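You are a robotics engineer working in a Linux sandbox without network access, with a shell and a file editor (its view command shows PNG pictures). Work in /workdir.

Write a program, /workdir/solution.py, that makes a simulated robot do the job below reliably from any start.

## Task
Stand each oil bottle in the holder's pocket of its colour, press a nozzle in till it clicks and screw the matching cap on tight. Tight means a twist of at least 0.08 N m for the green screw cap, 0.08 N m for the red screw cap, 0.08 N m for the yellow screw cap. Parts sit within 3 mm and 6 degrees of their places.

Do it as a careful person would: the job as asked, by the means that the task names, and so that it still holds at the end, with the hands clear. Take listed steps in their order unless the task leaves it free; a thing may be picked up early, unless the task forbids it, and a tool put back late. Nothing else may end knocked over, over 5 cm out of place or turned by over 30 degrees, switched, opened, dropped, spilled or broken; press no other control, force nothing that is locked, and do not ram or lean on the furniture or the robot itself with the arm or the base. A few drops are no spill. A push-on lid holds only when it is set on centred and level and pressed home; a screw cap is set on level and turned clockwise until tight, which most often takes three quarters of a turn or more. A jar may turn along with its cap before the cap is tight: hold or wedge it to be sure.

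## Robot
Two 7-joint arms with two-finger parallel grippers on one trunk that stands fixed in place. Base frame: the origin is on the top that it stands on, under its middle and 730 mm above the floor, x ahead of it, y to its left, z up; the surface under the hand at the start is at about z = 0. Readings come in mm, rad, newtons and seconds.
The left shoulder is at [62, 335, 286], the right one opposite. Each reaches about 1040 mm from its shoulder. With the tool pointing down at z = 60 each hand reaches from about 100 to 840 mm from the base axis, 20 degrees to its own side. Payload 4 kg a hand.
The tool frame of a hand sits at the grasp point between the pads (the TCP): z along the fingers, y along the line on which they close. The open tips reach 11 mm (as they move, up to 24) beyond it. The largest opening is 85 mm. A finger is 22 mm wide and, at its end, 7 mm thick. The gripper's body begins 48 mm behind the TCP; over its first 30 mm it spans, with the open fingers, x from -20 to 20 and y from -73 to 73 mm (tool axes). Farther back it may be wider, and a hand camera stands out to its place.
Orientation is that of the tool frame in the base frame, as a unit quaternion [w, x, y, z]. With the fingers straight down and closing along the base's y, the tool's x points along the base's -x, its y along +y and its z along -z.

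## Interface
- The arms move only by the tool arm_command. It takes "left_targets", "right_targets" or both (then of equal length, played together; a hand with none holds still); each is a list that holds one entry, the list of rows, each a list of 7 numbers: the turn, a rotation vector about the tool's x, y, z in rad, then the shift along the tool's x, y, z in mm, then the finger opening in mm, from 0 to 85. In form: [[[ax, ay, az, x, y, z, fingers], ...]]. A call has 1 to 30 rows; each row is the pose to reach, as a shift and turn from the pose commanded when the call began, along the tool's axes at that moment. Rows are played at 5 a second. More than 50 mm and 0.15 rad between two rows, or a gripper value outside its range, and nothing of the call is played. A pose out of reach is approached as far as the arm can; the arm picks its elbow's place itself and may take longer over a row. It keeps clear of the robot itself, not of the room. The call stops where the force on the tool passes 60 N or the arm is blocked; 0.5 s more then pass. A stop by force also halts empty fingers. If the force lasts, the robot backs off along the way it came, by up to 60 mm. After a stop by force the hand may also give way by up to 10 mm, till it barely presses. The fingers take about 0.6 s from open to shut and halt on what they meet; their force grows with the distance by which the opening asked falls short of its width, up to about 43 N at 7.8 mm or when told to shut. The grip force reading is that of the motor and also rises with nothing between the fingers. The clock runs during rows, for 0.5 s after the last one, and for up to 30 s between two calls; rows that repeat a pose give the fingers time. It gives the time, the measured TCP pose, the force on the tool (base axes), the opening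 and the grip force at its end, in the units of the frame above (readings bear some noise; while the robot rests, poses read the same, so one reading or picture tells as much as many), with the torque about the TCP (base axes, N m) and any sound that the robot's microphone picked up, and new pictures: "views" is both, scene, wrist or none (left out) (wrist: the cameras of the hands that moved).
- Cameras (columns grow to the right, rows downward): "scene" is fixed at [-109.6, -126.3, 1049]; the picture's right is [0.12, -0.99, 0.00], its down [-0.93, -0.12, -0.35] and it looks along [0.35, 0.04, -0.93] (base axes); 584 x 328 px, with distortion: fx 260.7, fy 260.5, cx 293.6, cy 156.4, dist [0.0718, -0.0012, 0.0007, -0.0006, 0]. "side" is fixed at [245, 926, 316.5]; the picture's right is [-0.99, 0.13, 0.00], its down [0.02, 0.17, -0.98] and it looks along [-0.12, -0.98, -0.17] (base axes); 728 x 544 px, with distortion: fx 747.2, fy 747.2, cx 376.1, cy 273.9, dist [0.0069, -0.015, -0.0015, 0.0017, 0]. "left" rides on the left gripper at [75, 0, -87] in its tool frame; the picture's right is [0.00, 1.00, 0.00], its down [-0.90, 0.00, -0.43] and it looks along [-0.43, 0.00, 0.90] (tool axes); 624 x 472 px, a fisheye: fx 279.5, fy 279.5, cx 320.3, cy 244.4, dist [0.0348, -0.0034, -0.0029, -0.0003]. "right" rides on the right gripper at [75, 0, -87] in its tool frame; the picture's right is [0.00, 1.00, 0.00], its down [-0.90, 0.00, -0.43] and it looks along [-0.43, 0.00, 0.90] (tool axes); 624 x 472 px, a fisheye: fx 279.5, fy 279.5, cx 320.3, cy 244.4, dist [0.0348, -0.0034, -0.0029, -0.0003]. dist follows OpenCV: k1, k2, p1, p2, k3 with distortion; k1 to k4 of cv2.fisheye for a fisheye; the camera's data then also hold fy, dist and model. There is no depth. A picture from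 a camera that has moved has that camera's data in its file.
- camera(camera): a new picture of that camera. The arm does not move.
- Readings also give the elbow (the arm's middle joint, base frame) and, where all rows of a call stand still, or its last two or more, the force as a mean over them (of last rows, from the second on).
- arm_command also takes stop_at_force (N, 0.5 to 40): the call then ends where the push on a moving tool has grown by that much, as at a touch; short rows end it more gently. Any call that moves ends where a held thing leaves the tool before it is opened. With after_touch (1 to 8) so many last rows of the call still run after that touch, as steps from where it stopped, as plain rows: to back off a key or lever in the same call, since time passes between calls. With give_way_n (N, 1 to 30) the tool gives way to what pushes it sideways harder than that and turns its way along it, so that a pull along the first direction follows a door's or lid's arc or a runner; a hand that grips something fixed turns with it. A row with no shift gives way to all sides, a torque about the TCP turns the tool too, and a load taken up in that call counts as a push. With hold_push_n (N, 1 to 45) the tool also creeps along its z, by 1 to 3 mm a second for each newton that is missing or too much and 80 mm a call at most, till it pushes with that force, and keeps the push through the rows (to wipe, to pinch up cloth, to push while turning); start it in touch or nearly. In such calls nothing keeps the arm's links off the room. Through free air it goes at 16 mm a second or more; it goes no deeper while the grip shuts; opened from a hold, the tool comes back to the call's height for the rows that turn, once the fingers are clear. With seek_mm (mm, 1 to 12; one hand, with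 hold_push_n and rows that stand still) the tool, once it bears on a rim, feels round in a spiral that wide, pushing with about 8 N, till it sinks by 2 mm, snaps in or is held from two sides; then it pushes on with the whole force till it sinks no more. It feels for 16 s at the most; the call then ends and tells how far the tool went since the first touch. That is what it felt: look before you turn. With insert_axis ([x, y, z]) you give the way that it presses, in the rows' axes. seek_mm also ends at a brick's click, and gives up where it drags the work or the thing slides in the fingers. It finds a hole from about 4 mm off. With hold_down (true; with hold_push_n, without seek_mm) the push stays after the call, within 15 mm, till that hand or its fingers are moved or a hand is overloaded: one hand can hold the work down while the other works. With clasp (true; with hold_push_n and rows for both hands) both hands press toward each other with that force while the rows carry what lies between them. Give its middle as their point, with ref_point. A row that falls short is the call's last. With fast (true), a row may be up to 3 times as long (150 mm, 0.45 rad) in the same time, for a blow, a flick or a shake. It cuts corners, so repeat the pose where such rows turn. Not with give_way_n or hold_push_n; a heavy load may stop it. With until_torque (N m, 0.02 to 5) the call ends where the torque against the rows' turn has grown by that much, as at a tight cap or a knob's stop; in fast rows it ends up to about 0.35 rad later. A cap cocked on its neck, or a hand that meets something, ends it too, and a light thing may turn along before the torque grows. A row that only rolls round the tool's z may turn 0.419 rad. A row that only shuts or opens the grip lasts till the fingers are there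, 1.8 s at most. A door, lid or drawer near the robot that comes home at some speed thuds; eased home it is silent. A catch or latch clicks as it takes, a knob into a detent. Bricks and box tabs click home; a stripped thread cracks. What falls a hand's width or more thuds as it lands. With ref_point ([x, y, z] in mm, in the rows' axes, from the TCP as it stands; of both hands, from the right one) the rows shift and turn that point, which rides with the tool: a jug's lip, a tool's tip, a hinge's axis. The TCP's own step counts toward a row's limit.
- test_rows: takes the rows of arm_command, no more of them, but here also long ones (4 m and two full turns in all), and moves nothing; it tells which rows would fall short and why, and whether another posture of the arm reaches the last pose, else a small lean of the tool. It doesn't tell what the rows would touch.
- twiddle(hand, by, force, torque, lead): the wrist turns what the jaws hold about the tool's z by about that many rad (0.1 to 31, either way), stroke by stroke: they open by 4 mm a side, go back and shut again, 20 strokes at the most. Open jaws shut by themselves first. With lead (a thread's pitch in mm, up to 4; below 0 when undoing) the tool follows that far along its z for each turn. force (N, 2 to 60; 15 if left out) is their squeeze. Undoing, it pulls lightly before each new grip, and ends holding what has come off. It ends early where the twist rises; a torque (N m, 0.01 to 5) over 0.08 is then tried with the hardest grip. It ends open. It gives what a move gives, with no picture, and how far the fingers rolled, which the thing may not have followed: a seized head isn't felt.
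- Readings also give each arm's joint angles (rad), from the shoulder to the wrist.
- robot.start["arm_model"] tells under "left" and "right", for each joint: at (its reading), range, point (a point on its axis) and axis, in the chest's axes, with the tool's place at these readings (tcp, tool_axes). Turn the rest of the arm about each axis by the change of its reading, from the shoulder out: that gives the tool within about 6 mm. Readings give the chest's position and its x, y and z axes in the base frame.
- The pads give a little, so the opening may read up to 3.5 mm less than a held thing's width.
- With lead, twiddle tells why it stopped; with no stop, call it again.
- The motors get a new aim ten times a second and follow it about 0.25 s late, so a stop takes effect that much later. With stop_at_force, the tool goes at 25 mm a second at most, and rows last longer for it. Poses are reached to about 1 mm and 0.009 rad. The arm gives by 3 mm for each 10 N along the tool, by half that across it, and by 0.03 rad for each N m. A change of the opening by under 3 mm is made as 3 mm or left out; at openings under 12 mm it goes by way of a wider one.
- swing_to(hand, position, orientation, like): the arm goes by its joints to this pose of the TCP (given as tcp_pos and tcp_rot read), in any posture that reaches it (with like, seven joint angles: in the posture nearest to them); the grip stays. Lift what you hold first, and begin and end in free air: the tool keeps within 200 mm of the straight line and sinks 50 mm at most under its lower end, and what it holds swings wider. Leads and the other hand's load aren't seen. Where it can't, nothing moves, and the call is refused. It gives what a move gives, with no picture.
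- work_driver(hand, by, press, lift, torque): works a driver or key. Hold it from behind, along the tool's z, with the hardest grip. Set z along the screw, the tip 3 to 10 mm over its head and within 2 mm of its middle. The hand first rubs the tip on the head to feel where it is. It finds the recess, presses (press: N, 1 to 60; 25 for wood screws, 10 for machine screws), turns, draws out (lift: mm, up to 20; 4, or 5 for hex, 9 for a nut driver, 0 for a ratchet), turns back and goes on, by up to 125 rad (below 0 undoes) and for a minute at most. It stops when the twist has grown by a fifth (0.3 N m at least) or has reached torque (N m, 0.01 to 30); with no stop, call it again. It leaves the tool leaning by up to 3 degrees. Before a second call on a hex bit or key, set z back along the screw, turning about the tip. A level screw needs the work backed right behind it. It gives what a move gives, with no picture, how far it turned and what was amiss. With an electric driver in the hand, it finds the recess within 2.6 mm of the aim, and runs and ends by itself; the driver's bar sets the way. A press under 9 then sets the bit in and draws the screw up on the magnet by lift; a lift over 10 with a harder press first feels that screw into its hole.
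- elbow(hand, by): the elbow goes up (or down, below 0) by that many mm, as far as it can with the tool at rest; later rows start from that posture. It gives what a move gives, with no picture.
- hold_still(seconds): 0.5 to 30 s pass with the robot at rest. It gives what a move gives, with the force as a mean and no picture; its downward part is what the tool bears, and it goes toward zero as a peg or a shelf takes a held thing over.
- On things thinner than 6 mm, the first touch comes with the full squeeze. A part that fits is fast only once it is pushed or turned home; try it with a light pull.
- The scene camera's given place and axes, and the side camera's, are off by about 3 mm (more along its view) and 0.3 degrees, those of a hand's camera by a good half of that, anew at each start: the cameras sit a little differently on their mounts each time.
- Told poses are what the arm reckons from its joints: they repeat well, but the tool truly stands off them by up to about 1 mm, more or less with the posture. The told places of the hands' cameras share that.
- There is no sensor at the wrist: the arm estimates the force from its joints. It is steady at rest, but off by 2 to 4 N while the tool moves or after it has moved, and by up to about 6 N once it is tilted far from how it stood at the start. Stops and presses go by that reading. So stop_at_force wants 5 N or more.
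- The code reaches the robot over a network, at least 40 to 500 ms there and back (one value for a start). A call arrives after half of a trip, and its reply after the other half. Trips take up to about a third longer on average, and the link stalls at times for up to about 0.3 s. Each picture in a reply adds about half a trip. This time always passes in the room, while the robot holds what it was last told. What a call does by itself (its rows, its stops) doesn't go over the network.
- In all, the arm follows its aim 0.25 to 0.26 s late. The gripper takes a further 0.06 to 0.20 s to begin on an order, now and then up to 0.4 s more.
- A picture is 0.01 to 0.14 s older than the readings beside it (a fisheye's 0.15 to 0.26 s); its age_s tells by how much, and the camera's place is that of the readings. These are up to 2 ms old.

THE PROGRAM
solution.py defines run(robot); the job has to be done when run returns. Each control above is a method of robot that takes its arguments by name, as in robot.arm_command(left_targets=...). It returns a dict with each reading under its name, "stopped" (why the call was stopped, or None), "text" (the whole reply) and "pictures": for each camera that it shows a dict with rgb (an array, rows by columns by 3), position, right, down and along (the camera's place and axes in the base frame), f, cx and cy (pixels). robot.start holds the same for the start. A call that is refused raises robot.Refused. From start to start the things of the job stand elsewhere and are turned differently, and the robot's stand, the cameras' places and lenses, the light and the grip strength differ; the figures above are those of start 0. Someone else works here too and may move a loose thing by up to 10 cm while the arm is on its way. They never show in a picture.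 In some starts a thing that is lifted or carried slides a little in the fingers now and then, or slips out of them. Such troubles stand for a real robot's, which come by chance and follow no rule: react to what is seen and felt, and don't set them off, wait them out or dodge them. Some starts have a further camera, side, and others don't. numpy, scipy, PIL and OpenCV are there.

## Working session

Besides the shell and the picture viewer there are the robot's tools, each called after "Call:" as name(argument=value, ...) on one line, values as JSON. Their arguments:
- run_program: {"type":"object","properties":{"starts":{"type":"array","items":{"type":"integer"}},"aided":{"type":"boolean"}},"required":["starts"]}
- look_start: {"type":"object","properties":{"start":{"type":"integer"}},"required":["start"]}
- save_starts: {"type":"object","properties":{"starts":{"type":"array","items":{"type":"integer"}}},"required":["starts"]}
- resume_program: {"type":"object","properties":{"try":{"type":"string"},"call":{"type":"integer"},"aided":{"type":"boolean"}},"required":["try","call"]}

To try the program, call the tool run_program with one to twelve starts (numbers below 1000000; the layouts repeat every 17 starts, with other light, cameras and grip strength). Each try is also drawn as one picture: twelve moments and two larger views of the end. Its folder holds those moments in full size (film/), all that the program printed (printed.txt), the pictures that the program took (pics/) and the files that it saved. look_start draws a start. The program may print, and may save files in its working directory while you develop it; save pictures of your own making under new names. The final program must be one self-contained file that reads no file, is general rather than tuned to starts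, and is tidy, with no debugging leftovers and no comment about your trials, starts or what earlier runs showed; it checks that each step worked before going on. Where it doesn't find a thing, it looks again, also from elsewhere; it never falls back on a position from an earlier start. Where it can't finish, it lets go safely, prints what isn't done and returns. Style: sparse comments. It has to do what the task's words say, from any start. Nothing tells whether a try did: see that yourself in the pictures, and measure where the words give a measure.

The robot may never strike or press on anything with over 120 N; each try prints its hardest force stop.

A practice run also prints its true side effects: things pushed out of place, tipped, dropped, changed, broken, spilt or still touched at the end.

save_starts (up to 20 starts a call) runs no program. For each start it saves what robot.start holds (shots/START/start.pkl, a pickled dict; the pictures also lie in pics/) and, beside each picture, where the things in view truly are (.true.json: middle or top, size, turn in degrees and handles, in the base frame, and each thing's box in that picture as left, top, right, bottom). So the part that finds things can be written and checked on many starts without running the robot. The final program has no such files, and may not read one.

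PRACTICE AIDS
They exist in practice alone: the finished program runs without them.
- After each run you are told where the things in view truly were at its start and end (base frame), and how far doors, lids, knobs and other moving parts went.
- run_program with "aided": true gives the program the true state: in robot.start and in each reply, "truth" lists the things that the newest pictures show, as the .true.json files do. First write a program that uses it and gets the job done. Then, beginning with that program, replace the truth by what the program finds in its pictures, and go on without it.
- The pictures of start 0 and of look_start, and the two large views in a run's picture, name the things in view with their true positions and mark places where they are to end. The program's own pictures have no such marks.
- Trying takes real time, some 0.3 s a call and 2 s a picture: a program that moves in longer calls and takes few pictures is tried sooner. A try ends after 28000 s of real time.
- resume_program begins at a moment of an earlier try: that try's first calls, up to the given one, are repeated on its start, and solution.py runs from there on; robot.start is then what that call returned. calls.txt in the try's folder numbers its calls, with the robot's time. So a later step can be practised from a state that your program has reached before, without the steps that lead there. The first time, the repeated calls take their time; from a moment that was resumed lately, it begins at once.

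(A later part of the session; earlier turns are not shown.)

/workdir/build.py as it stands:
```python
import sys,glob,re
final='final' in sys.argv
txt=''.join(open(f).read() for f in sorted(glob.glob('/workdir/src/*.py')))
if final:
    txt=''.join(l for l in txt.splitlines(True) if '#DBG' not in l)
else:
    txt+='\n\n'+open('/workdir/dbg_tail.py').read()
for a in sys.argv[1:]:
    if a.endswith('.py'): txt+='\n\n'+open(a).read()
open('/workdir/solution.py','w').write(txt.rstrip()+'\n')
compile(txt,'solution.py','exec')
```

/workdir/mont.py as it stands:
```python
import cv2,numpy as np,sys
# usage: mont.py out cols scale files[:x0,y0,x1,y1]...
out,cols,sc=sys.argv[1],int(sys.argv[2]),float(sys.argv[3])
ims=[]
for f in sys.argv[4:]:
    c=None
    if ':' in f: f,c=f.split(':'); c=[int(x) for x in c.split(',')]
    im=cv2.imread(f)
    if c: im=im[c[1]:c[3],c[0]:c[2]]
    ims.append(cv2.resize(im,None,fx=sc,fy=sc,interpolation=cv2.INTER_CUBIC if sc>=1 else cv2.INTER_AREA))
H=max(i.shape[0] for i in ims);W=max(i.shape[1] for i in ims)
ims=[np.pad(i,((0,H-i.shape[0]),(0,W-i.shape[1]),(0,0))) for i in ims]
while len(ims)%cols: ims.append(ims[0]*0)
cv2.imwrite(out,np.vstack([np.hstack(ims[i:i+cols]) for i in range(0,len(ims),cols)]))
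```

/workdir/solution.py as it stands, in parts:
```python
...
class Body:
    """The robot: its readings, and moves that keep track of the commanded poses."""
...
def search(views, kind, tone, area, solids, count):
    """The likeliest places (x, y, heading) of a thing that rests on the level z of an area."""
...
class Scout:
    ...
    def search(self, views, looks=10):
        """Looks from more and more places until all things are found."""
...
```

Call:
run_program(starts=[140,142,143,144,162,188,1000,2001,3003,5005,6006,70007], aided=false)

```text
start 140: the program ran to its end; ended at 1620 s after 708 calls; force stops 0; side effects: none; picture: runs/038_start140/film.png
truly, at the start (base frame, mm): amla oil bottle middle [86.0, 207.0, 59.0], turned 91.0 degrees; hibiscus oil bottle middle [298.0, 399.0, 59.0], turned -107.0 degrees; sesame oil bottle middle [389.0, 446.0, 59.0], turned -88.0 degrees; white nozzle middle [317.0, 63.0, 9.0], turned -44.0 degrees; green screw cap middle [387.0, -29.0, 14.0], turned 47.0 degrees; white nozzle middle [156.0, 151.0, 9.0], turned -164.0 degrees; red screw cap middle [142.0, -265.0, 14.0], turned 17.0 degrees; white nozzle middle [113.0, -189.0, 9.0], turned -114.0 degrees; yellow screw cap middle [99.0, -37.0, 14.0], turned 136.0 degrees; leaflet middle [548.0, 52.0, 133.0], turned -97.0 degrees; nozzle stand middle [305.0, -185.0, 7.0], turned -90.0 degrees
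truly, at the end (base frame, mm): amla oil bottle middle [260.0, 165.0, 67.0], turned 88.0 degrees; hibiscus oil bottle middle [260.0, 80.0, 67.0], turned -90.0 degrees; sesame oil bottle middle [260.0, -6.0, 67.0], turned -90.0 degrees; white nozzle middle [260.0, -6.0, 132.0], turned -152.0 degrees; green screw cap middle [260.0, 165.0, 130.0], turned 29.0 degrees; white nozzle middle [260.0, 165.0, 132.0], turned 178.0 degrees; red screw cap middle [260.0, 80.0, 136.0], turned -19.0 degrees; white nozzle middle [260.0, 80.0, 132.0], turned -15.0 degrees; yellow screw cap middle [260.0, -6.0, 130.0], turned -165.0 degrees; spare carton middle [350.0, -500.0, 100.0], turned -83.0 degrees
the left hand missed the white nozzle; trying again
swing_to was refused: it found no way there; nothing moved; trying again
the red cap slipped out of the left hand; trying again
the red cap missed the red bottle; trying again
the red bottle is not in its pocket; trying again
the white nozzle is not where it was; trying again
no way to take the red bottle; trying again
the white nozzle is not where it was; trying again
the red bottle is not in its pocket; trying again
the red cap is not where it was; trying again
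the red cap is not where it was; trying again
Not done: the red bottle has no cap screwed tight

start 142: the program ran to its end; ended at 811 s after 353 calls; force stops 0; side effects: none; picture: runs/038_start142/film.png
truly, at the start (base frame, mm): amla oil bottle middle [173.0, 358.0, 59.0], turned -47.0 degrees; hibiscus oil bottle middle [352.0, 428.0, 59.0], turned -27.0 degrees; sesame oil bottle middle [346.0, 310.0, 59.0], turned 70.0 degrees; white nozzle middle [173.0, -73.0, 9.0], turned 151.0 degrees; green screw cap middle [137.0, 129.0, 14.0], turned -162.0 degrees; white nozzle middle [75.0, -101.0, 9.0], turned -57.0 degrees; red screw cap middle [377.0, 19.0, 14.0], turned 91.0 degrees; white nozzle middle [251.0, -72.0, 9.0], turned 121.0 degrees; yellow screw cap middle [406.0, 110.0, 14.0], turned -133.0 degrees; leaflet middle [555.0, 110.0, 133.0], turned -87.0 degrees; nozzle stand middle [305.0, -135.0, 7.0], turned -90.0 degrees
truly, at the end (base frame, mm): amla oil bottle middle [260.0, 215.0, 67.0], turned -91.0 degrees; hibiscus oil bottle middle [260.0, 131.0, 67.0], turned -91.0 degrees; sesame oil bottle middle [260.0, 45.0, 67.0], turned 89.0 degrees; white nozzle middle [260.0, 131.0, 132.0], turned -100.0 degrees; green screw cap middle [260.0, 215.0, 130.0], turned -168.0 degrees; white nozzle middle [260.0, 45.0, 132.0], turned 27.0 degrees; red screw cap middle [260.0, 131.0, 130.0], turned 13.0 degrees; white nozzle middle [260.0, 215.0, 132.0], turned 59.0 degrees; yellow screw cap middle [260.0, 45.0, 130.0], turned -149.0 degrees; spare carton middle [350.0, -450.0, 100.0], turned -83.0 degrees
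All three bottles are in place, plugged and capped.

start 143: the program ran to its end; ended at 845 s after 374 calls; force stops 0; side effects: none; picture: runs/038_start143/film.png
truly, at the start (base frame, mm): amla oil bottle middle [337.0, 370.0, 59.0], turned 113.0 degrees; hibiscus oil bottle middle [349.0, 216.0, 59.0], turned 103.0 degrees; sesame oil bottle middle [173.0, 304.0, 59.0], turned 143.0 degrees; white nozzle middle [369.0, 291.0, 9.0], turned 29.0 degrees; green screw cap middle [195.0, 197.0, 14.0], turned -135.0 degrees; white nozzle middle [168.0, 81.0, 9.0], turned 69.0 degrees; red screw cap middle [371.0, 47.0, 14.0], turned 69.0 degrees; white nozzle middle [198.0, 6.0, 9.0], turned 26.0 degrees; yellow screw cap middle [395.0, 133.0, 14.0], turned 50.0 degrees; nozzle stand middle [305.0, -85.0, 7.0], turned -90.0 degrees; leaflet middle [543.0, 240.0, 133.0], turned -92.0 degrees
truly, at the end (base frame, mm): amla oil bottle middle [260.0, 265.0, 67.0], turned 88.0 degrees; hibiscus oil bottle middle [260.0, 180.0, 67.0], turned 89.0 degrees; sesame oil bottle middle [261.0, 96.0, 67.0], turned 89.0 degrees; white nozzle middle [260.0, 265.0, 132.0], turned -74.0 degrees; green screw cap middle [260.0, 265.0, 130.0], turned -144.0 degrees; white nozzle middle [261.0, 96.0, 132.0], turned -160.0 degrees; red screw cap middle [260.0, 180.0, 130.0], turned 31.0 degrees; white nozzle middle [260.0, 180.0, 132.0], turned -43.0 degrees; yellow screw cap middle [261.0, 96.0, 130.0], turned 30.0 degrees; spare carton middle [350.0, -400.0, 100.0], turned -83.0 degrees
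All three bottles are in place, plugged and capped.

start 144: the program ran to its end; ended at 1122 s after 492 calls; force stops 0; side effects: none; picture: runs/038_start144/film.png
truly, at the start (base frame, mm): amla oil bottle middle [314.0, 273.0, 59.0], turned -138.0 degrees; hibiscus oil bottle middle [172.0, 328.0, 59.0], turned -151.0 degrees; sesame oil bottle middle [127.0, 188.0, 59.0], turned -80.0 degrees; white nozzle middle [61.0, 68.0, 9.0], turned 59.0 degrees; green screw cap middle [114.0, 107.0, 14.0], turned 67.0 degrees; white nozzle middle [303.0, 188.0, 9.0], turned 76.0 degrees; red screw cap middle [196.0, -71.0, 14.0], turned 154.0 degrees; white nozzle middle [59.0, -182.0, 9.0], turned -156.0 degrees; yellow screw cap middle [308.0, 37.0, 14.0], turned -99.0 degrees; leaflet middle [487.0, 131.0, 133.0], turned -86.0 degrees; nozzle stand middle [255.0, -135.0, 7.0], turned -90.0 degrees
truly, at the end (base frame, mm): amla oil bottle middle [210.0, 215.0, 67.0], turned -90.0 degrees; hibiscus oil bottle middle [210.0, 130.0, 67.0], turned -90.0 degrees; sesame oil bottle middle [210.0, 44.0, 67.0], turned -91.0 degrees; green screw cap middle [210.0, 215.0, 130.0], turned -164.0 degrees; white nozzle middle [210.0, 130.0, 132.0], turned -47.0 degrees; red screw cap middle [210.0, 130.0, 130.0], turned 168.0 degrees; white nozzle middle [210.0, 215.0, 132.0], turned -176.0 degrees; yellow screw cap middle [210.0, 44.0, 130.0], turned -36.0 degrees; spare carton middle [300.0, -450.0, 100.0], turned -83.0 degrees
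the red bottle slipped out of the left hand; trying again
the red bottle lies differently than thought; trying again
the red bottle slipped out of the right hand; trying again
All three bottles are in place, plugged and capped.

start 162: the program ran to its end; ended at 860 s after 395 calls; force stops 0; side effects: none; picture: runs/038_start162/film.png
truly, at the start (base frame, mm): amla oil bottle middle [371.0, -14.0, 59.0], turned -139.0 degrees; hibiscus oil bottle middle [195.0, 82.0, 59.0], turned 29.0 degrees; sesame oil bottle middle [113.0, 47.0, 59.0], turned -25.0 degrees; white nozzle middle [393.0, -77.0, 9.0], turned -58.0 degrees; green screw cap middle [156.0, -344.0, 14.0], turned 93.0 degrees; white nozzle middle [334.0, -156.0, 9.0], turned -54.0 degrees; red screw cap middle [195.0, -230.0, 14.0], turned 121.0 degrees; white nozzle middle [157.0, -116.0, 9.0], turned -12.0 degrees; yellow screw cap middle [145.0, -35.0, 14.0], turned 140.0 degrees; leaflet middle [555.0, -32.0, 133.0], turned -86.0 degrees; spare carton middle [350.0, -600.0, 100.0], turned -83.0 degrees; nozzle stand middle [305.0, -285.0, 7.0], turned -90.0 degrees
truly, at the end (base frame, mm): amla oil bottle middle [260.0, 65.0, 67.0], turned -91.0 degrees; hibiscus oil bottle middle [260.0, -20.0, 67.0], turned 89.0 degrees; sesame oil bottle middle [260.0, -105.0, 67.0], turned -91.0 degrees; white nozzle middle [260.0, -20.0, 132.0], turned -147.0 degrees; green screw cap middle [260.0, 65.0, 130.0], turned 32.0 degrees; red screw cap middle [260.0, -20.0, 130.0], turned -151.0 degrees; yellow screw cap middle [260.0, -105.0, 130.0], turned -167.0 degrees; spare carton middle [350.0, -600.0, 100.0], turned -83.0 degrees
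the left arm can't make that move; trying again
the left arm can't make that move; trying again
the left arm can't make that move; trying again
the left arm can't make that move; trying again
the left arm can't make that move; trying again
All three bottles are in place, plugged and capped.

start 188: the program ran to its end; ended at 1045 s after 481 calls; force stops 0; side effects: none; picture: runs/038_start188/film.png
truly, at the start (base frame, mm): amla oil bottle middle [109.0, -188.0, 59.0], turned -89.0 degrees; hibiscus oil bottle middle [312.0, -128.0, 59.0], turned -114.0 degrees; sesame oil bottle middle [119.0, -119.0, 59.0], turned -161.0 degrees; white nozzle middle [740.0, -52.0, 9.0], turned 97.0 degrees; green screw cap middle [675.0, -319.0, 14.0], turned 137.0 degrees; white nozzle middle [512.0, -146.0, 9.0], turned -138.0 degrees; red screw cap middle [434.0, -138.0, 14.0], turned -150.0 degrees; white nozzle middle [477.0, -207.0, 9.0], turned 11.0 degrees; yellow screw cap middle [470.0, 61.0, 14.0], turned 172.0 degrees; leaflet middle [461.0, 245.0, 133.0], turned -2.0 degrees; nozzle stand middle [685.0, 5.0, 7.0], turned 0.0 degrees
truly, at the end (base frame, mm): amla oil bottle middle [335.0, -40.0, 67.0], turned 179.0 degrees; hibiscus oil bottle middle [419.0, -39.0, 67.0], turned -180.0 degrees; sesame oil bottle middle [504.0, -40.0, 67.0], turned 179.0 degrees; white nozzle middle [504.0, -40.0, 132.0], turned -66.0 degrees; green screw cap middle [335.0, -40.0, 130.0], turned 148.0 degrees; white nozzle middle [335.0, -40.0, 132.0], turned 146.0 degrees; red screw cap middle [419.0, -39.0, 130.0], turned -75.0 degrees; white nozzle middle [419.0, -39.0, 131.0], turned -60.0 degrees; yellow screw cap middle [504.0, -40.0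, 130.0], turned -78.0 degrees
the yellow bottle slipped out of the left hand; trying again
the right hand did not get to the white nozzle; trying again
the right hand did not get to the white nozzle; trying again
the right hand did not get to the white nozzle; trying again
All three bottles are in place, plugged and capped.

start 1000: the program ran to its end; ended at 901 s after 390 calls; force stops 0; side effects: none; picture: runs/038_start1000/film.png
truly, at the start (base frame, mm): amla oil bottle middle [286.0, 18.0, 59.0], turned -89.0 degrees; hibiscus oil bottle middle [196.0, 225.0, 59.0], turned 140.0 degrees; sesame oil bottle middle [311.0, 410.0, 59.0], turned 50.0 degrees; white nozzle middle [147.0, -125.0, 9.0], turned 38.0 degrees; green screw cap middle [15.0, -235.0, 14.0], turned -107.0 degrees; white nozzle middle [80.0, -28.0, 9.0], turned 81.0 degrees; red screw cap middle [351.0, -127.0, 14.0], turned 159.0 degrees; white nozzle middle [290.0, -130.0, 9.0], turned -58.0 degrees; yellow screw cap middle [109.0, 25.0, 14.0], turned 127.0 degrees; leaflet middle [443.0, 129.0, 133.0], turned -84.0 degrees; nozzle stand middle [255.0, -235.0, 7.0], turned -90.0 degrees
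truly, at the end (base frame, mm): amla oil bottle middle [211.0, 115.0, 67.0], turned -89.0 degrees; hibiscus oil bottle middle [210.0, 29.0, 67.0], turned 89.0 degrees; sesame oil bottle middle [210.0, -55.0, 67.0], turned 90.0 degrees; white nozzle middle [211.0, 115.0, 132.0], turned 94.0 degrees; green screw cap middle [211.0, 115.0, 130.0], turned -45.0 degrees; white nozzle middle [210.0, 29.0, 132.0], turned -149.0 degrees; red screw cap middle [210.0, 29.0, 130.0], turned -46.0 degrees; yellow screw cap middle [210.0, -55.0, 130.0], turned -129.0 degrees; spare carton middle [300.0, -550.0, 100.0], turned -83.0 degrees
All three bottles are in place, plugged and capped.

start 2001: the program ran to its end; ended at 1030 s after 418 calls; force stops 0; side effects: none; picture: runs/038_start2001/film.png
truly, at the start (base frame, mm): amla oil bottle middle [160.0, 98.0, 59.0], turned 91.0 degrees; hibiscus oil bottle middle [220.0, 308.0, 59.0], turned 5.0 degrees; sesame oil bottle middle [277.0, 311.0, 59.0], turned 82.0 degrees; white nozzle middle [329.0, 51.0, 9.0], turned -98.0 degrees; green screw cap middle [167.0, -154.0, 14.0], turned -159.0 degrees; white nozzle middle [272.0, 86.0, 9.0], turned -178.0 degrees; red screw cap middle [280.0, -19.0, 14.0], turned -37.0 degrees; white nozzle middle [414.0, -51.0, 9.0], turned -54.0 degrees; yellow screw cap middle [45.0, -129.0, 14.0], turned 77.0 degrees; leaflet middle [505.0, 228.0, 133.0], turned -89.0 degrees; nozzle stand middle [255.0, -135.0, 7.0], turned -90.0 degrees
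truly, at the end (base frame, mm): amla oil bottle middle [210.0, 214.0, 67.0], turned 89.0 degrees; hibiscus oil bottle middle [210.0, 130.0, 67.0], turned 89.0 degrees; sesame oil bottle middle [210.0, 45.0, 67.0], turned 88.0 degrees; white nozzle middle [210.0, 130.0, 132.0], turned -68.0 degrees; green screw cap middle [210.0, 214.0, 130.0], turned -109.0 degrees; white nozzle middle [210.0, 45.0, 132.0], turned 166.0 degrees; red screw cap middle [210.0, 130.0, 130.0], turned -3.0 degrees; white nozzle middle [210.0, 214.0, 132.0], turned -44.0 degrees; yellow screw cap middle [210.0, 45.0, 130.0], turned -154.0 degrees; spare carton middle [300.0, -450.0, 100.0], turned -83.0 degrees
All three bottles are in place, plugged and capped.

start 3003: the program ran to its end; ended at 944 s after 380 calls; force stops 0; side effects: none; picture: runs/038_start3003/film.png
truly, at the start (base frame, mm): amla oil bottle middle [350.0, 486.0, 59.0], turned 90.0 degrees; hibiscus oil bottle middle [183.0, 264.0, 59.0], turned -96.0 degrees; sesame oil bottle middle [327.0, 386.0, 59.0], turned -61.0 degrees; white nozzle middle [376.0, 226.0, 9.0], turned 96.0 degrees; green screw cap middle [39.0, 80.0, 14.0], turned -88.0 degrees; white nozzle middle [170.0, 65.0, 9.0], turned 23.0 degrees; red screw cap middle [434.0, 11.0, 14.0], turned 41.0 degrees; white nozzle middle [309.0, 182.0, 9.0], turned -145.0 degrees; yellow screw cap middle [355.0, 44.0, 14.0], turned -117.0 degrees; nozzle stand middle [305.0, -85.0, 7.0], turned -90.0 degrees; leaflet middle [555.0, 279.0, 133.0], turned -82.0 degrees
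truly, at the end (base frame, mm): amla oil bottle middle [260.0, 265.0, 67.0], turned 89.0 degrees; hibiscus oil bottle middle [260.0, 180.0, 67.0], turned -92.0 degrees; sesame oil bottle middle [260.0, 95.0, 67.0], turned -91.0 degrees; white nozzle middle [260.0, 180.0, 132.0], turned -24.0 degrees; green screw cap middle [260.0, 265.0, 130.0], turned -104.0 degrees; white nozzle middle [260.0, 265.0, 132.0], turned 45.0 degrees; red screw cap middle [260.0, 180.0, 130.0], turned 28.0 degrees; white nozzle middle [260.0, 95.0, 132.0], turned -29.0 degrees; yellow screw cap middle [260.0, 95.0, 130.0], turned -136.0 degrees; spare carton middle [350.0, -400.0, 100.0], turned -83.0 degrees
All three bottles are in place, plugged and capped.

start 5005: the program ran to its end; ended at 994 s after 382 calls; force stops 0; side effects: none; picture: runs/038_start5005/film.png
truly, at the start (base frame, mm): amla oil bottle middle [337.0, 370.0, 59.0], turned 113.0 degrees; hibiscus oil bottle middle [349.0, 216.0, 59.0], turned 103.0 degrees; sesame oil bottle middle [173.0, 304.0, 59.0], turned 143.0 degrees; white nozzle middle [369.0, 291.0, 9.0], turned 29.0 degrees; green screw cap middle [195.0, 197.0, 14.0], turned -135.0 degrees; white nozzle middle [168.0, 81.0, 9.0], turned 69.0 degrees; red screw cap middle [371.0, 47.0, 14.0], turned 69.0 degrees; white nozzle middle [198.0, 6.0, 9.0], turned 26.0 degrees; yellow screw cap middle [395.0, 133.0, 14.0], turned 50.0 degrees; leaflet middle [543.0, 240.0, 133.0], turned -92.0 degrees; nozzle stand middle [305.0, -85.0, 7.0], turned -90.0 degrees
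truly, at the end (base frame, mm): amla oil bottle middle [260.0, 265.0, 67.0], turned 89.0 degrees; hibiscus oil bottle middle [260.0, 181.0, 67.0], turned 88.0 degrees; sesame oil bottle middle [260.0, 95.0, 67.0], turned 89.0 degrees; white nozzle middle [260.0, 265.0, 132.0], turned -72.0 degrees; green screw cap middle [260.0, 265.0, 130.0], turned -164.0 degrees; white nozzle middle [260.0, 181.0, 132.0], turned 156.0 degrees; red screw cap middle [260.0, 181.0, 130.0], turned 28.0 degrees; white nozzle middle [260.0, 95.0, 132.0], turned -136.0 degrees; yellow screw cap middle [260.0, 95.0, 130.0], turned 29.0 degrees; spare carton middle [350.0, -400.0, 100.0], turned -83.0 degrees
All three bottles are in place, plugged and capped.

start 6006: the program ran to its end; ended at 965 s after 435 calls; force stops 0; side effects: none; picture: runs/038_start6006/film.png
truly, at the start (base frame, mm): amla oil bottle middle [22.0, 217.0, 59.0], turned -54.0 degrees; hibiscus oil bottle middle [209.0, 498.0, 59.0], turned -43.0 degrees; sesame oil bottle middle [87.0, 133.0, 59.0], turned 130.0 degrees; white nozzle middle [167.0, 131.0, 9.0], turned -158.0 degrees; green screw cap middle [167.0, -147.0, 14.0], turned -178.0 degrees; white nozzle middle [156.0, -319.0, 9.0], turned 23.0 degrees; red screw cap middle [244.0, -186.0, 14.0], turned -37.0 degrees; white nozzle middle [171.0, -68.0, 9.0], turned 125.0 degrees; yellow screw cap middle [347.0, 198.0, 14.0], turned 14.0 degrees; leaflet middle [496.0, 71.0, 133.0], turned -88.0 degrees; nozzle stand middle [305.0, -185.0, 7.0], turned -90.0 degrees
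truly, at the end (base frame, mm): amla oil bottle middle [260.0, 165.0, 67.0], turned -92.0 degrees; hibiscus oil bottle middle [260.0, 81.0, 67.0], turned -90.0 degrees; sesame oil bottle middle [260.0, -5.0, 67.0], turned 90.0 degrees; white nozzle middle [260.0, 165.0, 132.0], turned -146.0 degrees; green screw cap middle [260.0, 165.0, 130.0], turned -109.0 degrees; white nozzle middle [260.0, -5.0, 132.0], turned -152.0 degrees; red screw cap middle [260.0, 81.0, 130.0], turned 14.0 degrees; white nozzle middle [260.0, 81.0, 132.0], turned -135.0 degrees; yellow screw cap middle [260.0, -5.0, 130.0], turned 42.0 degrees; spare carton middle [350.0, -500.0, 100.0], turned -83.0 degrees
something is in the way of the white nozzle; trying again
All three bottles are in place, plugged and capped.

start 70007: the program ran to its end; ended at 826 s after 378 calls; force stops 0; side effects: none; picture: runs/038_start70007/film.png
truly, at the start (base frame, mm): amla oil bottle middle [109.0, -188.0, 59.0], turned -89.0 degrees; hibiscus oil bottle middle [312.0, -128.0, 59.0], turned -114.0 degrees; sesame oil bottle middle [119.0, -119.0, 59.0], turned -161.0 degrees; white nozzle middle [740.0, -52.0, 9.0], turned 97.0 degrees; green screw cap middle [675.0, -319.0, 14.0], turned 137.0 degrees; white nozzle middle [512.0, -146.0, 9.0], turned -138.0 degrees; red screw cap middle [434.0, -138.0, 14.0], turned -150.0 degrees; white nozzle middle [477.0, -207.0, 9.0], turned 11.0 degrees; yellow screw cap middle [470.0, 61.0, 14.0], turned 172.0 degrees; leaflet middle [461.0, 245.0, 133.0], turned -2.0 degrees; nozzle stand middle [685.0, 5.0, 7.0], turned 0.0 degrees
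truly, at the end (base frame, mm): amla oil bottle middle [335.0, -40.0, 67.0], turned 178.0 degrees; hibiscus oil bottle middle [420.0, -40.0, 67.0], turned 178.0 degrees; sesame oil bottle middle [505.0, -40.0, 67.0], turned 179.0 degrees; white nozzle middle [505.0, -40.0, 132.0], turned -100.0 degrees; green screw cap middle [335.0, -40.0, 130.0], turned 148.0 degrees; white nozzle middle [420.0, -40.0, 132.0], turned 145.0 degrees; red screw cap middle [420.0, -40.0, 130.0], turned -78.0 degrees; white nozzle middle [335.0, -40.0, 132.0], turned 43.0 degrees; yellow screw cap middle [505.0, -40.0, 130.0], turned -77.0 degrees
All three bottles are in place, plugged and capped.
```

```bash
cd /workdir; grep -n twiddle runs/038_start140/calls.txt; ls runs/038_start140/pics | grep png | tr '\n' ' '; echo; ls runs/038_start140/film; for s in 144 162 1000 188; do echo == $s; grep twiddle runs/038_start$s/calls.txt | head -1; ls runs/038_start$s/pics | grep png | tr '\n' ' '; echo; done
```

```text
323:323 594.6 s twiddle
324:324 606.4 s twiddle
358:358 721.0 s twiddle
359:359 732.7 s twiddle
000_left.png 000_right.png 000_scene.png 000_side.png 013_scene.png 015_left.png 017_right.png 022_left.png 026_left.png 030_left.png 034_left.png 040_left.png 055_left.png 068_right.png 073_right.png 087_right.png 095_right.png 099_right.png 104_right.png 116_right.png 124_left.png 130_left.png 141_left.png 151_right.png 156_right.png 178_right.png 188_left.png 205_left.png 210_left.png 222_left.png 227_scene.png 232_left.png 238_left.png 243_left.png 262_left.png 269_left.png 285_left.png 290_left.png 309_left.png 317_left.png 337_left.png 342_left.png 352_left.png 357_left.png 374_left.png 380_left.png 390_left.png 394_left.png 412_left.png 417_left.png 428_left.png 436_left.png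 441_left.png 453_left.png 456_left.png 461_left.png 477_left.png 484_left.png 487_left.png 490_left.png 492_left.png 496_scene.png 499_left.png 503_left.png 506_left.png 511_left.png 522_left.png 527_left.png 538_left.png 542_scene.png 547_left.png 550_left.png 553_left.png 558_left.png 569_left.png 575_left.png 578_left.png 581_left.png 583_left.png 587_scene.png 592_left.png 595_left.png 598_left.png 604_right.png 608_left.png 612_left.png 617_left.png 623_right.png 627_right.png 631_right.png 633_right.png 638_scene.png 642_left.png 648_right.png 653_right.png 657_left.png 662_left.png 670_right.png 674_right.png 678_right.png 683_left.png 688_right.png 690_right.png 694_scene.png 698_right.png 701_right.png 704_right.png 706_right.png 711_scene.png 715_right.png 717_right.png 721_scene.png 725_right.png 731_left.png 734_left.png 738_left.png 742_right.png 746_right.png 749_right.png 753_right.png 757_right.png 761_right.png 
00_0s.png
01_58s.png
02_93s.png
03_159s.png
04_253s.png
05_396s.png
06_595s.png
07_846s.png
08_1030s.png
09_1271s.png
10_1435s.png
11_1620s.png
== 144
413 826.4 s twiddle
000_left.png 000_right.png 000_scene.png 000_side.png 009_scene.png 011_left.png 013_right.png 019_right.png 023_right.png 028_right.png 033_right.png 044_left.png 048_left.png 058_right.png 063_right.png 076_right.png 086_left.png 091_left.png 102_left.png 106_scene.png 111_left.png 119_right.png 124_right.png 136_right.png 143_right.png 147_right.png 152_right.png 164_right.png 170_scene.png 174_left.png 178_left.png 183_left.png 194_left.png 204_right.png 209_right.png 220_right.png 227_right.png 232_right.png 237_right.png 257_right.png 263_right.png 283_right.png 288_right.png 298_right.png 304_right.png 309_right.png 329_right.png 337_right.png 356_right.png 361_right.png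 372_right.png 377_right.png 382_right.png 401_right.png 408_right.png 428_right.png 433_right.png 445_right.png 452_right.png 469_right.png 474_right.png 485_right.png 489_right.png 506_right.png 511_right.png 521_right.png 527_right.png 
== 162
268 507.1 s twiddle
000_left.png 000_right.png 000_scene.png 000_side.png 013_scene.png 015_left.png 017_right.png 022_right.png 026_right.png 032_right.png 042_left.png 046_left.png 052_left.png 065_left.png 072_left.png 076_left.png 081_left.png 094_left.png 099_left.png 105_left.png 117_left.png 123_left.png 128_left.png 148_left.png 157_left.png 175_left.png 180_left.png 200_left.png 206_left.png 226_left.png 231_left.png 250_left.png 258_left.png 277_left.png 282_left.png 293_left.png 299_left.png 315_left.png 320_left.png 331_left.png 337_left.png 355_left.png 361_left.png 366_left.png 371_left.png 376_left.png 383_left.png 388_left.png 398_left.png 403_left.png 409_left.png 419_left.png 426_left.png 
== 1000
307 604.9 s twiddle
000_left.png 000_right.png 000_scene.png 000_side.png 006_scene.png 008_left.png 010_right.png 015_right.png 022_right.png 029_right.png 040_left.png 044_left.png 050_left.png 063_left.png 073_left.png 079_left.png 085_left.png 097_left.png 108_right.png 112_right.png 117_right.png 129_right.png 139_left.png 144_left.png 157_left.png 162_left.png 168_left.png 185_left.png 195_left.png 214_left.png 219_left.png 238_left.png 246_left.png 268_right.png 273_right.png 292_right.png 299_right.png 318_right.png 323_right.png 334_right.png 342_left.png 361_right.png 366_right.png 377_right.png 383_right.png 404_left.png 409_left.png 419_left.png 423_left.png 
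== 188
398 753.0 s twiddle
000_left.png 000_right.png 000_scene.png 000_side.png 011_scene.png 013_left.png 015_right.png 020_right.png 024_right.png 030_right.png 038_left.png 045_right.png 049_right.png 059_left.png 063_left.png 069_left.png 081_left.png 088_left.png 092_left.png 097_left.png 109_left.png 115_left.png 120_left.png 130_left.png 136_scene.png 140_right.png 144_right.png 149_right.png 160_right.png 167_right.png 172_right.png 193_right.png 198_right.png 215_right.png 220_right.png 241_right.png 248_right.png 269_right.png 274_right.png 285_right.png 290_right.png 295_right.png 304_right.png 307_right.png 312_right.png 321_right.png 324_right.png 329_right.png 338_right.png 341_right.png 346_right.png 358_right.png 363_right.png 368_right.png 387_right.png 394_right.png 413_right.png 418_right.png 429_right.png 434_right.png 452_right.png 457_right.png 468_right.png 475_right.png 492_right.png 497_right.png 508_right.png 514_right.png 
```

View /workdir/runs/038_start140/film.png

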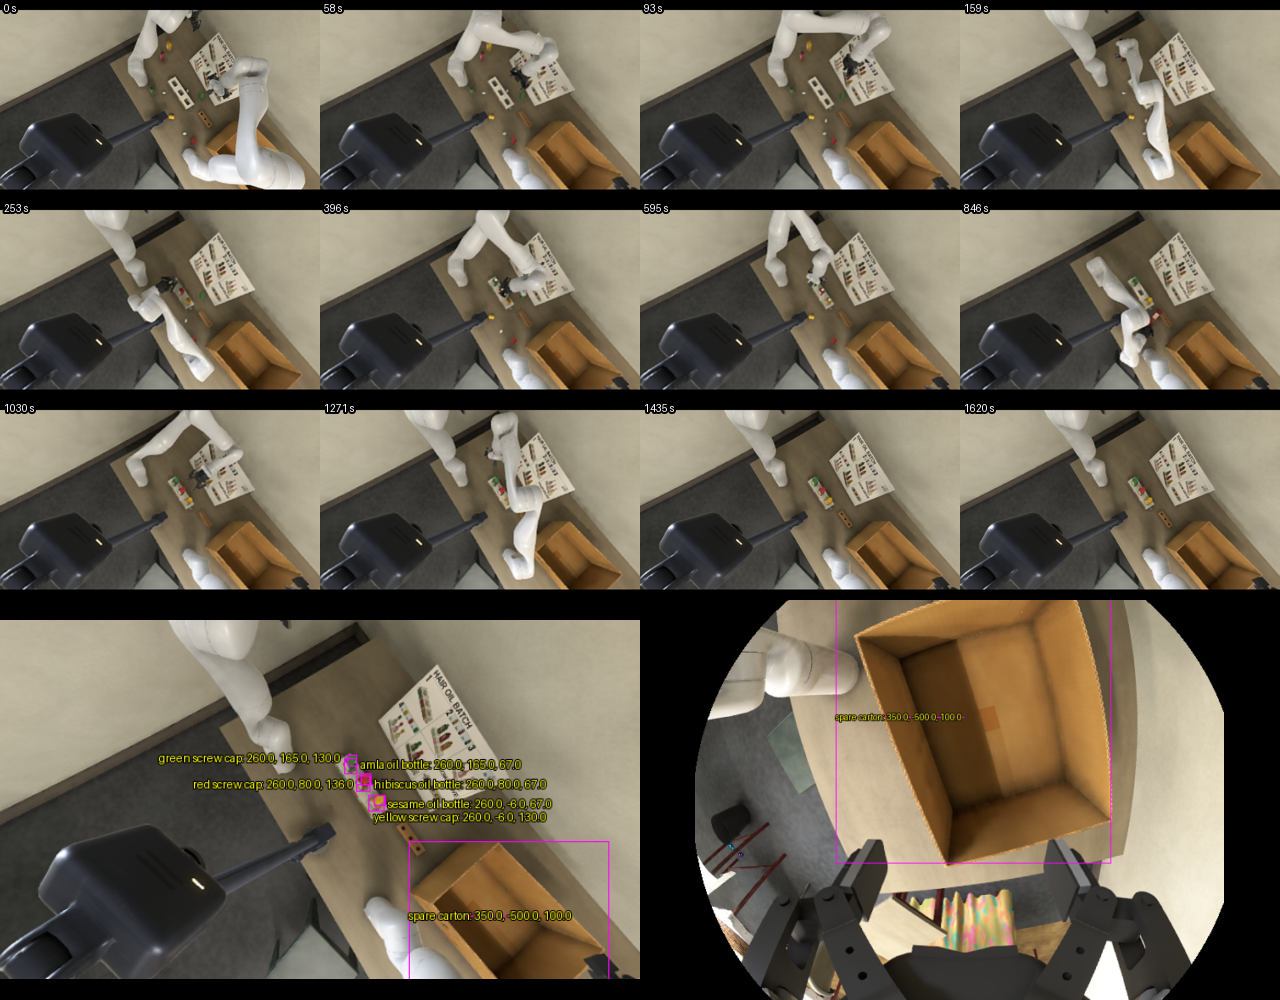

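```bash
cd /workdir && python3 mont.py v/chk.png 4 0.65 runs/038_start140/pics/{412,417,428,436,441,453,456,461,477,484,487,490}_left.png; sed -n 410,495p runs/038_start140/calls.txt | awk '{printf "%s:%s:%s ", $1,$2,substr($4,1,5)}'
```

```text
410:815.5:test_ 411:817.3:arm_c 412:818.3:hold_ 413:818.4:camer 414:819.5:arm_c 415:822.5:arm_c 416:824.0:arm_c 417:825.0:arm_c 418:829.9:arm_c 419:833.0:arm_c 420:834.6:arm_c 421:841.2:arm_c 422:842.6:arm_c 423:845.8:arm_c 424:847.0:arm_c 425:849.3:arm_c 426:850.7:arm_c 427:851.8:hold_ 428:851.9:camer 429:852.3:test_ 430:853.9:arm_c 431:855.5:arm_c 432:858.3:swing 433:861.1:swing 434:862.2:hold_ 435:862.2:camer 436:867.6:swing 437:868.6:hold_ 438:868.7:camer 439:877.6:swing 440:878.7:hold_ 441:878.8:camer 442:880.1:hold_ 443:880.1:camer 444:885.2:swing 445:888.3:swing 446:889.4:hold_ 447:889.5:camer 448:900.9:swing 449:901.9:hold_ 450:902.1:camer 451:911.8:swing 452:914.4:swing 453:915.5:hold_ 454:915.5:camer 455:917.4:swing 456:918.5:hold_ 457:918.6:camer 458:920.7:arm_c 459:920.8:test_ 460:922.3:arm_c 461:923.4:hold_ 462:923.5:camer 463:924.7:arm_c 464:928.1:arm_c 465:929.7:arm_c 466:930.7:arm_c 467:936.3:arm_c 468:939.9:arm_c 469:941.3:arm_c 470:942.9:arm_c 471:944.0:hold_ 472:944.1:camer 473:946.9:test_ 474:948.5:arm_c 475:951.6:swing 476:952.7:hold_ 477:952.7:camer 478:954.9:arm_c 479:956.4:arm_c 480:959.1:arm_c 481:960.1:arm_c 482:960.9:arm_c 483:963.9:arm_c 484:965.5:arm_c 485:965.6:test_ 486:967.0:arm_c 487:968.1:hold_ 488:968.2:camer 489:973.2:swing 490:977.0:swing 491:978.1:hold_ 492:978.1:camer 493:982.1:arm_c 494:985.0:swing 495:988.3:swing 
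```

View /workdir/v/chk.png

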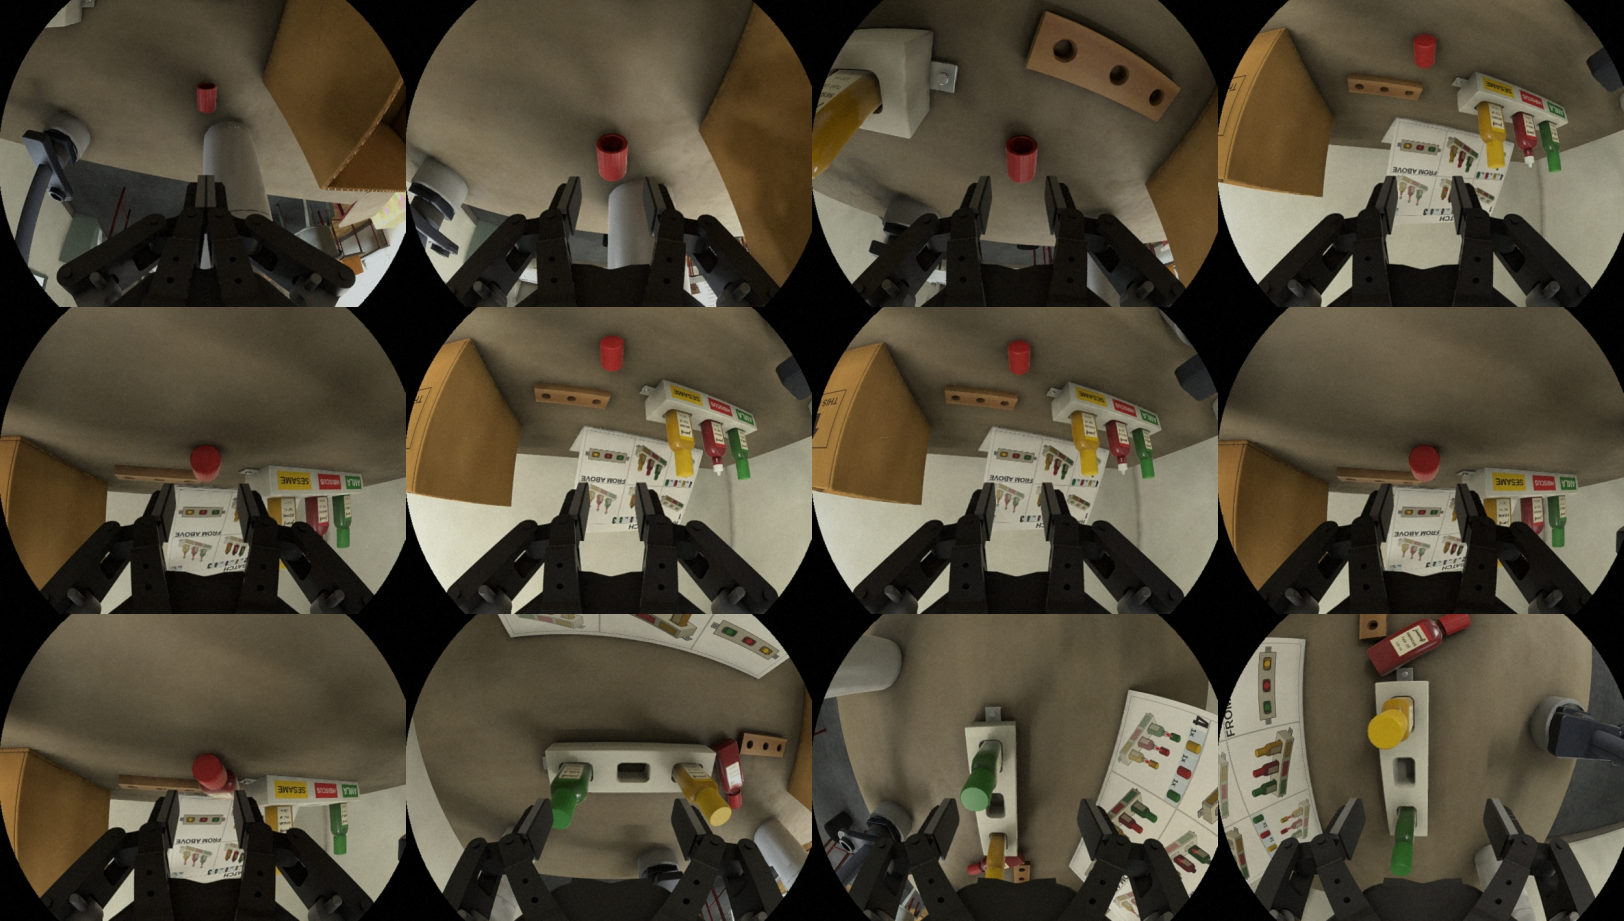

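```bash
cd /workdir && grep -h "# hand .* cap" runs/*/out.txt | python3 -c "
import sys,re,numpy as np
v=[]
for l in sys.stdin:
    m=re.search(r'TRUE \[(.*?)\] tilt (\S+) \(expected (\S+)\)',l); v.append([*map(float,m[1].split()),float(m[2]),float(m[3])])
v=np.array(v); print(len(v)); n=np.linalg.norm(v[:,:3],axis=1); print(v[np.argsort(-n)[:14]])"
grep -h "cap missed\|nozzle missed\|cap won't\|upside" runs/*/out.txt runs/*/printed.txt | sort | uniq -c; sed -n 150,230p solution.py; cat > exp_c140.py <<'EOF'
def run(robot):
    body = Body(robot)
    r = body.reading
    print({k: r[k] for k in r if k.startswith("left_") and "joint" not in k})
    r = robot.camera(camera="left")
    print([(t["name"], t["centre"], t["tilt"]) for t in r.get("truth", []) if "cap" in t["name"] or "bottle" in t["name"]])
EOF
python3 build.py exp_c140.py
```

```text
684
[[-3.8  0.4  7.6 10.   0. ]
 [ 6.9 -0.5  1.9 90.  90. ]
 [ 7.  -0.8  1.3 90.  90. ]
 [ 6.9 -0.6  1.7 90.  90. ]
 [ 6.8 -0.2  1.9 90.  90. ]
 [ 2.8  0.1 -4.6  4.   0. ]
 [-2.2  0.   2.6  1.   0. ]
 [-0.8 -0.7  3.1  0.   0. ]
 [ 2.8 -0.4 -1.2  1.   0. ]
 [ 1.9 -0.  -2.4 90.  90. ]
 [-0.4 -1.2  2.7  0.   0. ]
 [-2.8  0.3  0.3 90.  90. ]
 [ 2.2 -0.4 -1.7  0.   0. ]
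 [ 1.4 -0.1 -2.4  0.   0. ]]
      1  yellow bottle at [339.  81. 172.] 16/20 | the yellow bottle slipped out of the left hand; trying again | the green cap is upside down; trying again | DROP green cap at [205. 174. 185.] 14/22 | the green cap slipped out of the right hand; trying again | DROP red cap at [119. 101.  76.] 3/25 | the red cap slipped out of the right hand; trying again | the green cap is not as it was; trying again | the white nozzle slipped out of the left hand; trying again | Not done: the green bottle has no cap screwed tight; the yellow bottle has no nozzle clicked in; the yellow bottle has no cap screwed tight | real 2922
      1 DROP red bottle at [279.  89. 246.] 23/27 | the red bottle slipped out of the right hand; trying again | DROP green cap at [317.  38. 154.] 11/20 | the green cap slipped out of the left hand; trying again | the green cap won't go in; trying again | DROP green cap at [396. -65.  76.] 3/22 | the green cap slipped out of the left hand; trying again | All three bottles are in place, plugged and capped. | real 2203
      1 ellow bottle did not click; trying again | the yellow cap is upside down; trying again | the yellow cap is upside down; trying again | the yellow cap is upside down; trying again | the yellow cap is upside down; trying again | the yellow cap is upside down; trying again | the yellow cap won't go in; trying again | the yellow cap is upside down; trying again | the yellow cap is upside down; trying again | the yellow cap is upside down; trying again | the yellow cap is not as it was; trying again | the yellow cap is upside down; trying again | Not done: the yellow bottle has no cap screwed tight | real 1530
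      1 no clear way for the left arm; trying again | the yellow cap won't go in; trying again | the left arm can't make that move; trying again | the left arm can't make that move; trying again | the left arm can't make that move; trying again | the left arm can't make that move; trying again | All three bottles are in place, plugged and capped. | real 1541
      1 ow bottle slipped out of the right hand; trying again | swing_to was refused: it found no way there; nothing moved; trying again | DROP red cap at [366.  48. 138.] 12/20 | the red cap slipped out of the right hand; trying again | the red cap is upside down; trying again | swing_to was refused: it found no way there; nothing moved; trying again | DROP green cap at [ 37. 200.  64.] 4/23 | the green cap slipped out of the left hand; trying again | the white nozzle is not as it was; trying again | the white nozzle is not as it was; trying again | All three bottles are in place, plugged and capped. | real 2591
      1 the green bottle slipped out of the left hand; trying again | the yellow cap is upside down; trying again | All three bottles are in place, plugged and capped. | real 1201
      1 the green cap is not where it was; trying again | the green cap is not where it was; trying again | the white nozzle is not where it was; trying again | the left hand missed the white nozzle; trying again | the white nozzle is not where it was; trying again | the left arm can't make that move; trying again | the green cap is upside down; trying again | the red cap is not where it was; trying again | All three bottles are in place, plugged and capped. | real 1717
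      2 the green cap is upside down; trying again
      3 the green cap won't go in; trying again
      1 the green cap won't go in; trying again | All three bottles are in place, plugged and capped. | real 1742
      1 the red bottle slipped out of the right hand; trying again | the left hand missed the white nozzle; trying again | no way to take the white nozzle; trying again | the green cap won't go in; trying again | All three bottles are in place, plugged and capped. | real 1051
      1 the red cap is not as it was; trying again | the red cap won't go in; trying again | the yellow cap is not as it was; trying again | All three bottles are in place, plugged and capped. | real 999
      1 the red cap is upside down; trying again
      1 the red cap missed the red bottle; trying again
      1 the red cap won't go in; trying again
     10 the yellow cap is upside down; trying again
      2 the yellow cap won't go in; trying again
# Height of a part's foot over the foot of its bottle.
NOZZLE_HOME, CAP_LOOSE, CAP_TIGHT = 111.0, 109.0, 103.0

# Each shape is a list of convex pieces; its origin is the middle of its foot.
SHAPES = {
    "bottle": [np.vstack([ring(0, 22.4, 13.4, 7.5), ring(86, 22.4, 13.4, 7.5), ring(94, 20, 13, 8.5), ring(103, 11.5)]),
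               np.vstack([ring(103, 9.7), ring(BOTTLE_HEIGHT, 9.7)])],
    "cap": [np.vstack([ring(0, 14.1), ring(37.5, 14.1), ring(CAP_HEIGHT, 13.2)])],
    "nozzle": [np.vstack([ring(0, 5.1), ring(1.2, 6.3), ring(PLUG_LENGTH, 6.3)]),
               np.vstack([ring(PLUG_LENGTH, 9), ring(COLLAR_TOP, 9)]),
               np.vstack([ring(COLLAR_TOP, 4.7), ring(NOZZLE_HEIGHT, 2.6)])],
    "holder": [np.vstack([ring(0, 130, 35, 0), ring(HOLDER_HEIGHT, 130, 35, 0)])],
    "stand": [np.vstack([ring(0, 65, 20, 0), ring(14, 65, 20, 0)])],
    "carton": [np.vstack([ring(0, 180, 140, 0), ring(200, 180, 140, 0)])],
    "leaflet": [np.vstack([ring(0, 210, 1, 0, cy=-95), ring(265, 210, 1, 0, cy=64)])],
}


def bounding_solid(piece):
    low, high = piece.min(0), piece.max(0)
    half = (high - low) / 2
    return Solid(pose((low + high) / 2), half, half[0] if length(piece[:, :2]).max() < half[0] + 0.1 else 0.0)


SOLIDS = {kind: [bounding_solid(piece) for piece in pieces] for kind, pieces in SHAPES.items()}
SOLIDS["bottle"][0] = SOLIDS["bottle"][0]._replace(r=6.0).grown(0.6)
SOLIDS["holder"].append(Solid(pose((0, 0, 3)), (152, 11, 3), 0.0))
SOLIDS["leaflet"] = [Solid(pose((0, -15.5, 132.5), turn(-31 * DEG * X)), (210, 3, 156), 0.0),
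                     Solid(pose((0, 0, 2)), (210, 97, 2), 0.0),
                     Solid(pose((0, 48, 85)), (150, 40, 85), 0.0)]


class Thing:
    def __init__(self, kind, colour):
        self.kind, self.colour = kind, colour
        self.T, self.last, self.glimpse, self.absent, self.failures = None, None, None, False, 0
        self.lose()

    def lose(self):
        self.last = self.last if self.T is None else self.T
        self.T, self.seat, self.done, self.clicked = None, None, False, False
        self.views, self.evidence, self.doubts, self.looks = [], 0.0, 0, 0

    def __str__(self):
        return f"{self.colour} {self.kind}"

    @property
    def axis(self):
        return self.T[:3, 2]

    @property
    def centre(self):
        return self.T[:3, 3] + self.axis * height(self.kind) / 2

    @property
    def upright(self):
        return self.axis[2] > 0.96

    def solids(self, T=None):
        T = self.T if T is None else T
        return [solid._replace(T=T @ solid.T) for solid in SOLIDS[self.kind]]


def height(kind):
    return SHAPES[kind][-1][:, 2].max()


def standing(xy, yaw=0.0, z=0.0):
    return pose((xy[0], xy[1], z), turn(yaw * Z))


def lowest(kind, T):
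    return apply(T, np.vstack(SHAPES[kind]))[:, 2].min()


def resting(kind, centre, R, level=0.0):
    """Pose of a thing that is turned by R and rests on a level with its middle over centre."""
    T = pose(np.append(centre[:2], 0) - R[:, 2] * height(kind) / 2, R)
    return moved(T, Z * (level - lowest(kind, T)))
```

Call:
resume_program(try="038_start140", call=418, aided=true)

```text
start 140: the program ran to its end; ended at 830 s after 1 calls; force stops 0; side effects: none; picture: runs/039_start140/film.png
truly, at the start (base frame, mm): amla oil bottle middle [86.0, 207.0, 59.0], turned 91.0 degrees; hibiscus oil bottle middle [298.0, 399.0, 59.0], turned -107.0 degrees; sesame oil bottle middle [389.0, 446.0, 59.0], turned -88.0 degrees; white nozzle middle [317.0, 63.0, 9.0], turned -44.0 degrees; green screw cap middle [387.0, -29.0, 14.0], turned 47.0 degrees; white nozzle middle [156.0, 151.0, 9.0], turned -164.0 degrees; red screw cap middle [142.0, -265.0, 14.0], turned 17.0 degrees; white nozzle middle [113.0, -189.0, 9.0], turned -114.0 degrees; yellow screw cap middle [99.0, -37.0, 14.0], turned 136.0 degrees; leaflet middle [548.0, 52.0, 133.0], turned -97.0 degrees; nozzle stand middle [305.0, -185.0, 7.0], turned -90.0 degrees
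truly, at the end (base frame, mm): amla oil bottle middle [260.0, 165.0, 67.0], turned 88.0 degrees; hibiscus oil bottle middle [261.0, 80.0, 67.0], turned -90.0 degrees; sesame oil bottle middle [260.0, -5.0, 67.0], turned -92.0 degrees; white nozzle middle [260.0, -5.0, 132.0], turned -154.0 degrees; green screw cap middle [260.0, 165.0, 130.0], turned 29.0 degrees; white nozzle middle [260.0, 165.0, 132.0], turned 178.0 degrees; red screw cap middle [182.0, -92.0, 14.0], turned -60.0 degrees; white nozzle middle [261.0, 80.0, 132.0], turned -15.0 degrees; yellow screw cap middle [260.0, -5.0, 130.0], turned -167.0 degrees; leaflet middle [548.0, 52.0, 133.0], turned -97.0 degrees; nozzle stand middle [305.0, -185.0, 7.0], turned -90.0 degrees; spare carton middle [350.0, -500.0, 100.0], turned -83.0 degrees
{'left_tcp_pos': [271.9, 84.2, 195.2], 'left_tcp_rot': [-0.337, -0.147, 0.928, -0.056], 'left_force': [2.2, 0.9, 1.6], 'left_torque': [-0.12, 0.17, 0.02], 'left_gripper_width': 24.8, 'left_gripper_force': 0.1, 'left_elbow': [376.9, 429.0, 544.2]}
[('amla oil bottle', [260.0, 165.0, 67.0], 0), ('hibiscus oil bottle', [261.0, 80.0, 67.0], 0), ('sesame oil bottle', [260.0, -5.0, 67.0], 0), ('green screw cap', [260.0, 165.0, 130.0], 0), ('red screw cap', [182.0, -92.0, 14.0], 90), ('yellow screw cap', [260.0, -5.0, 130.0], 0)]
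```

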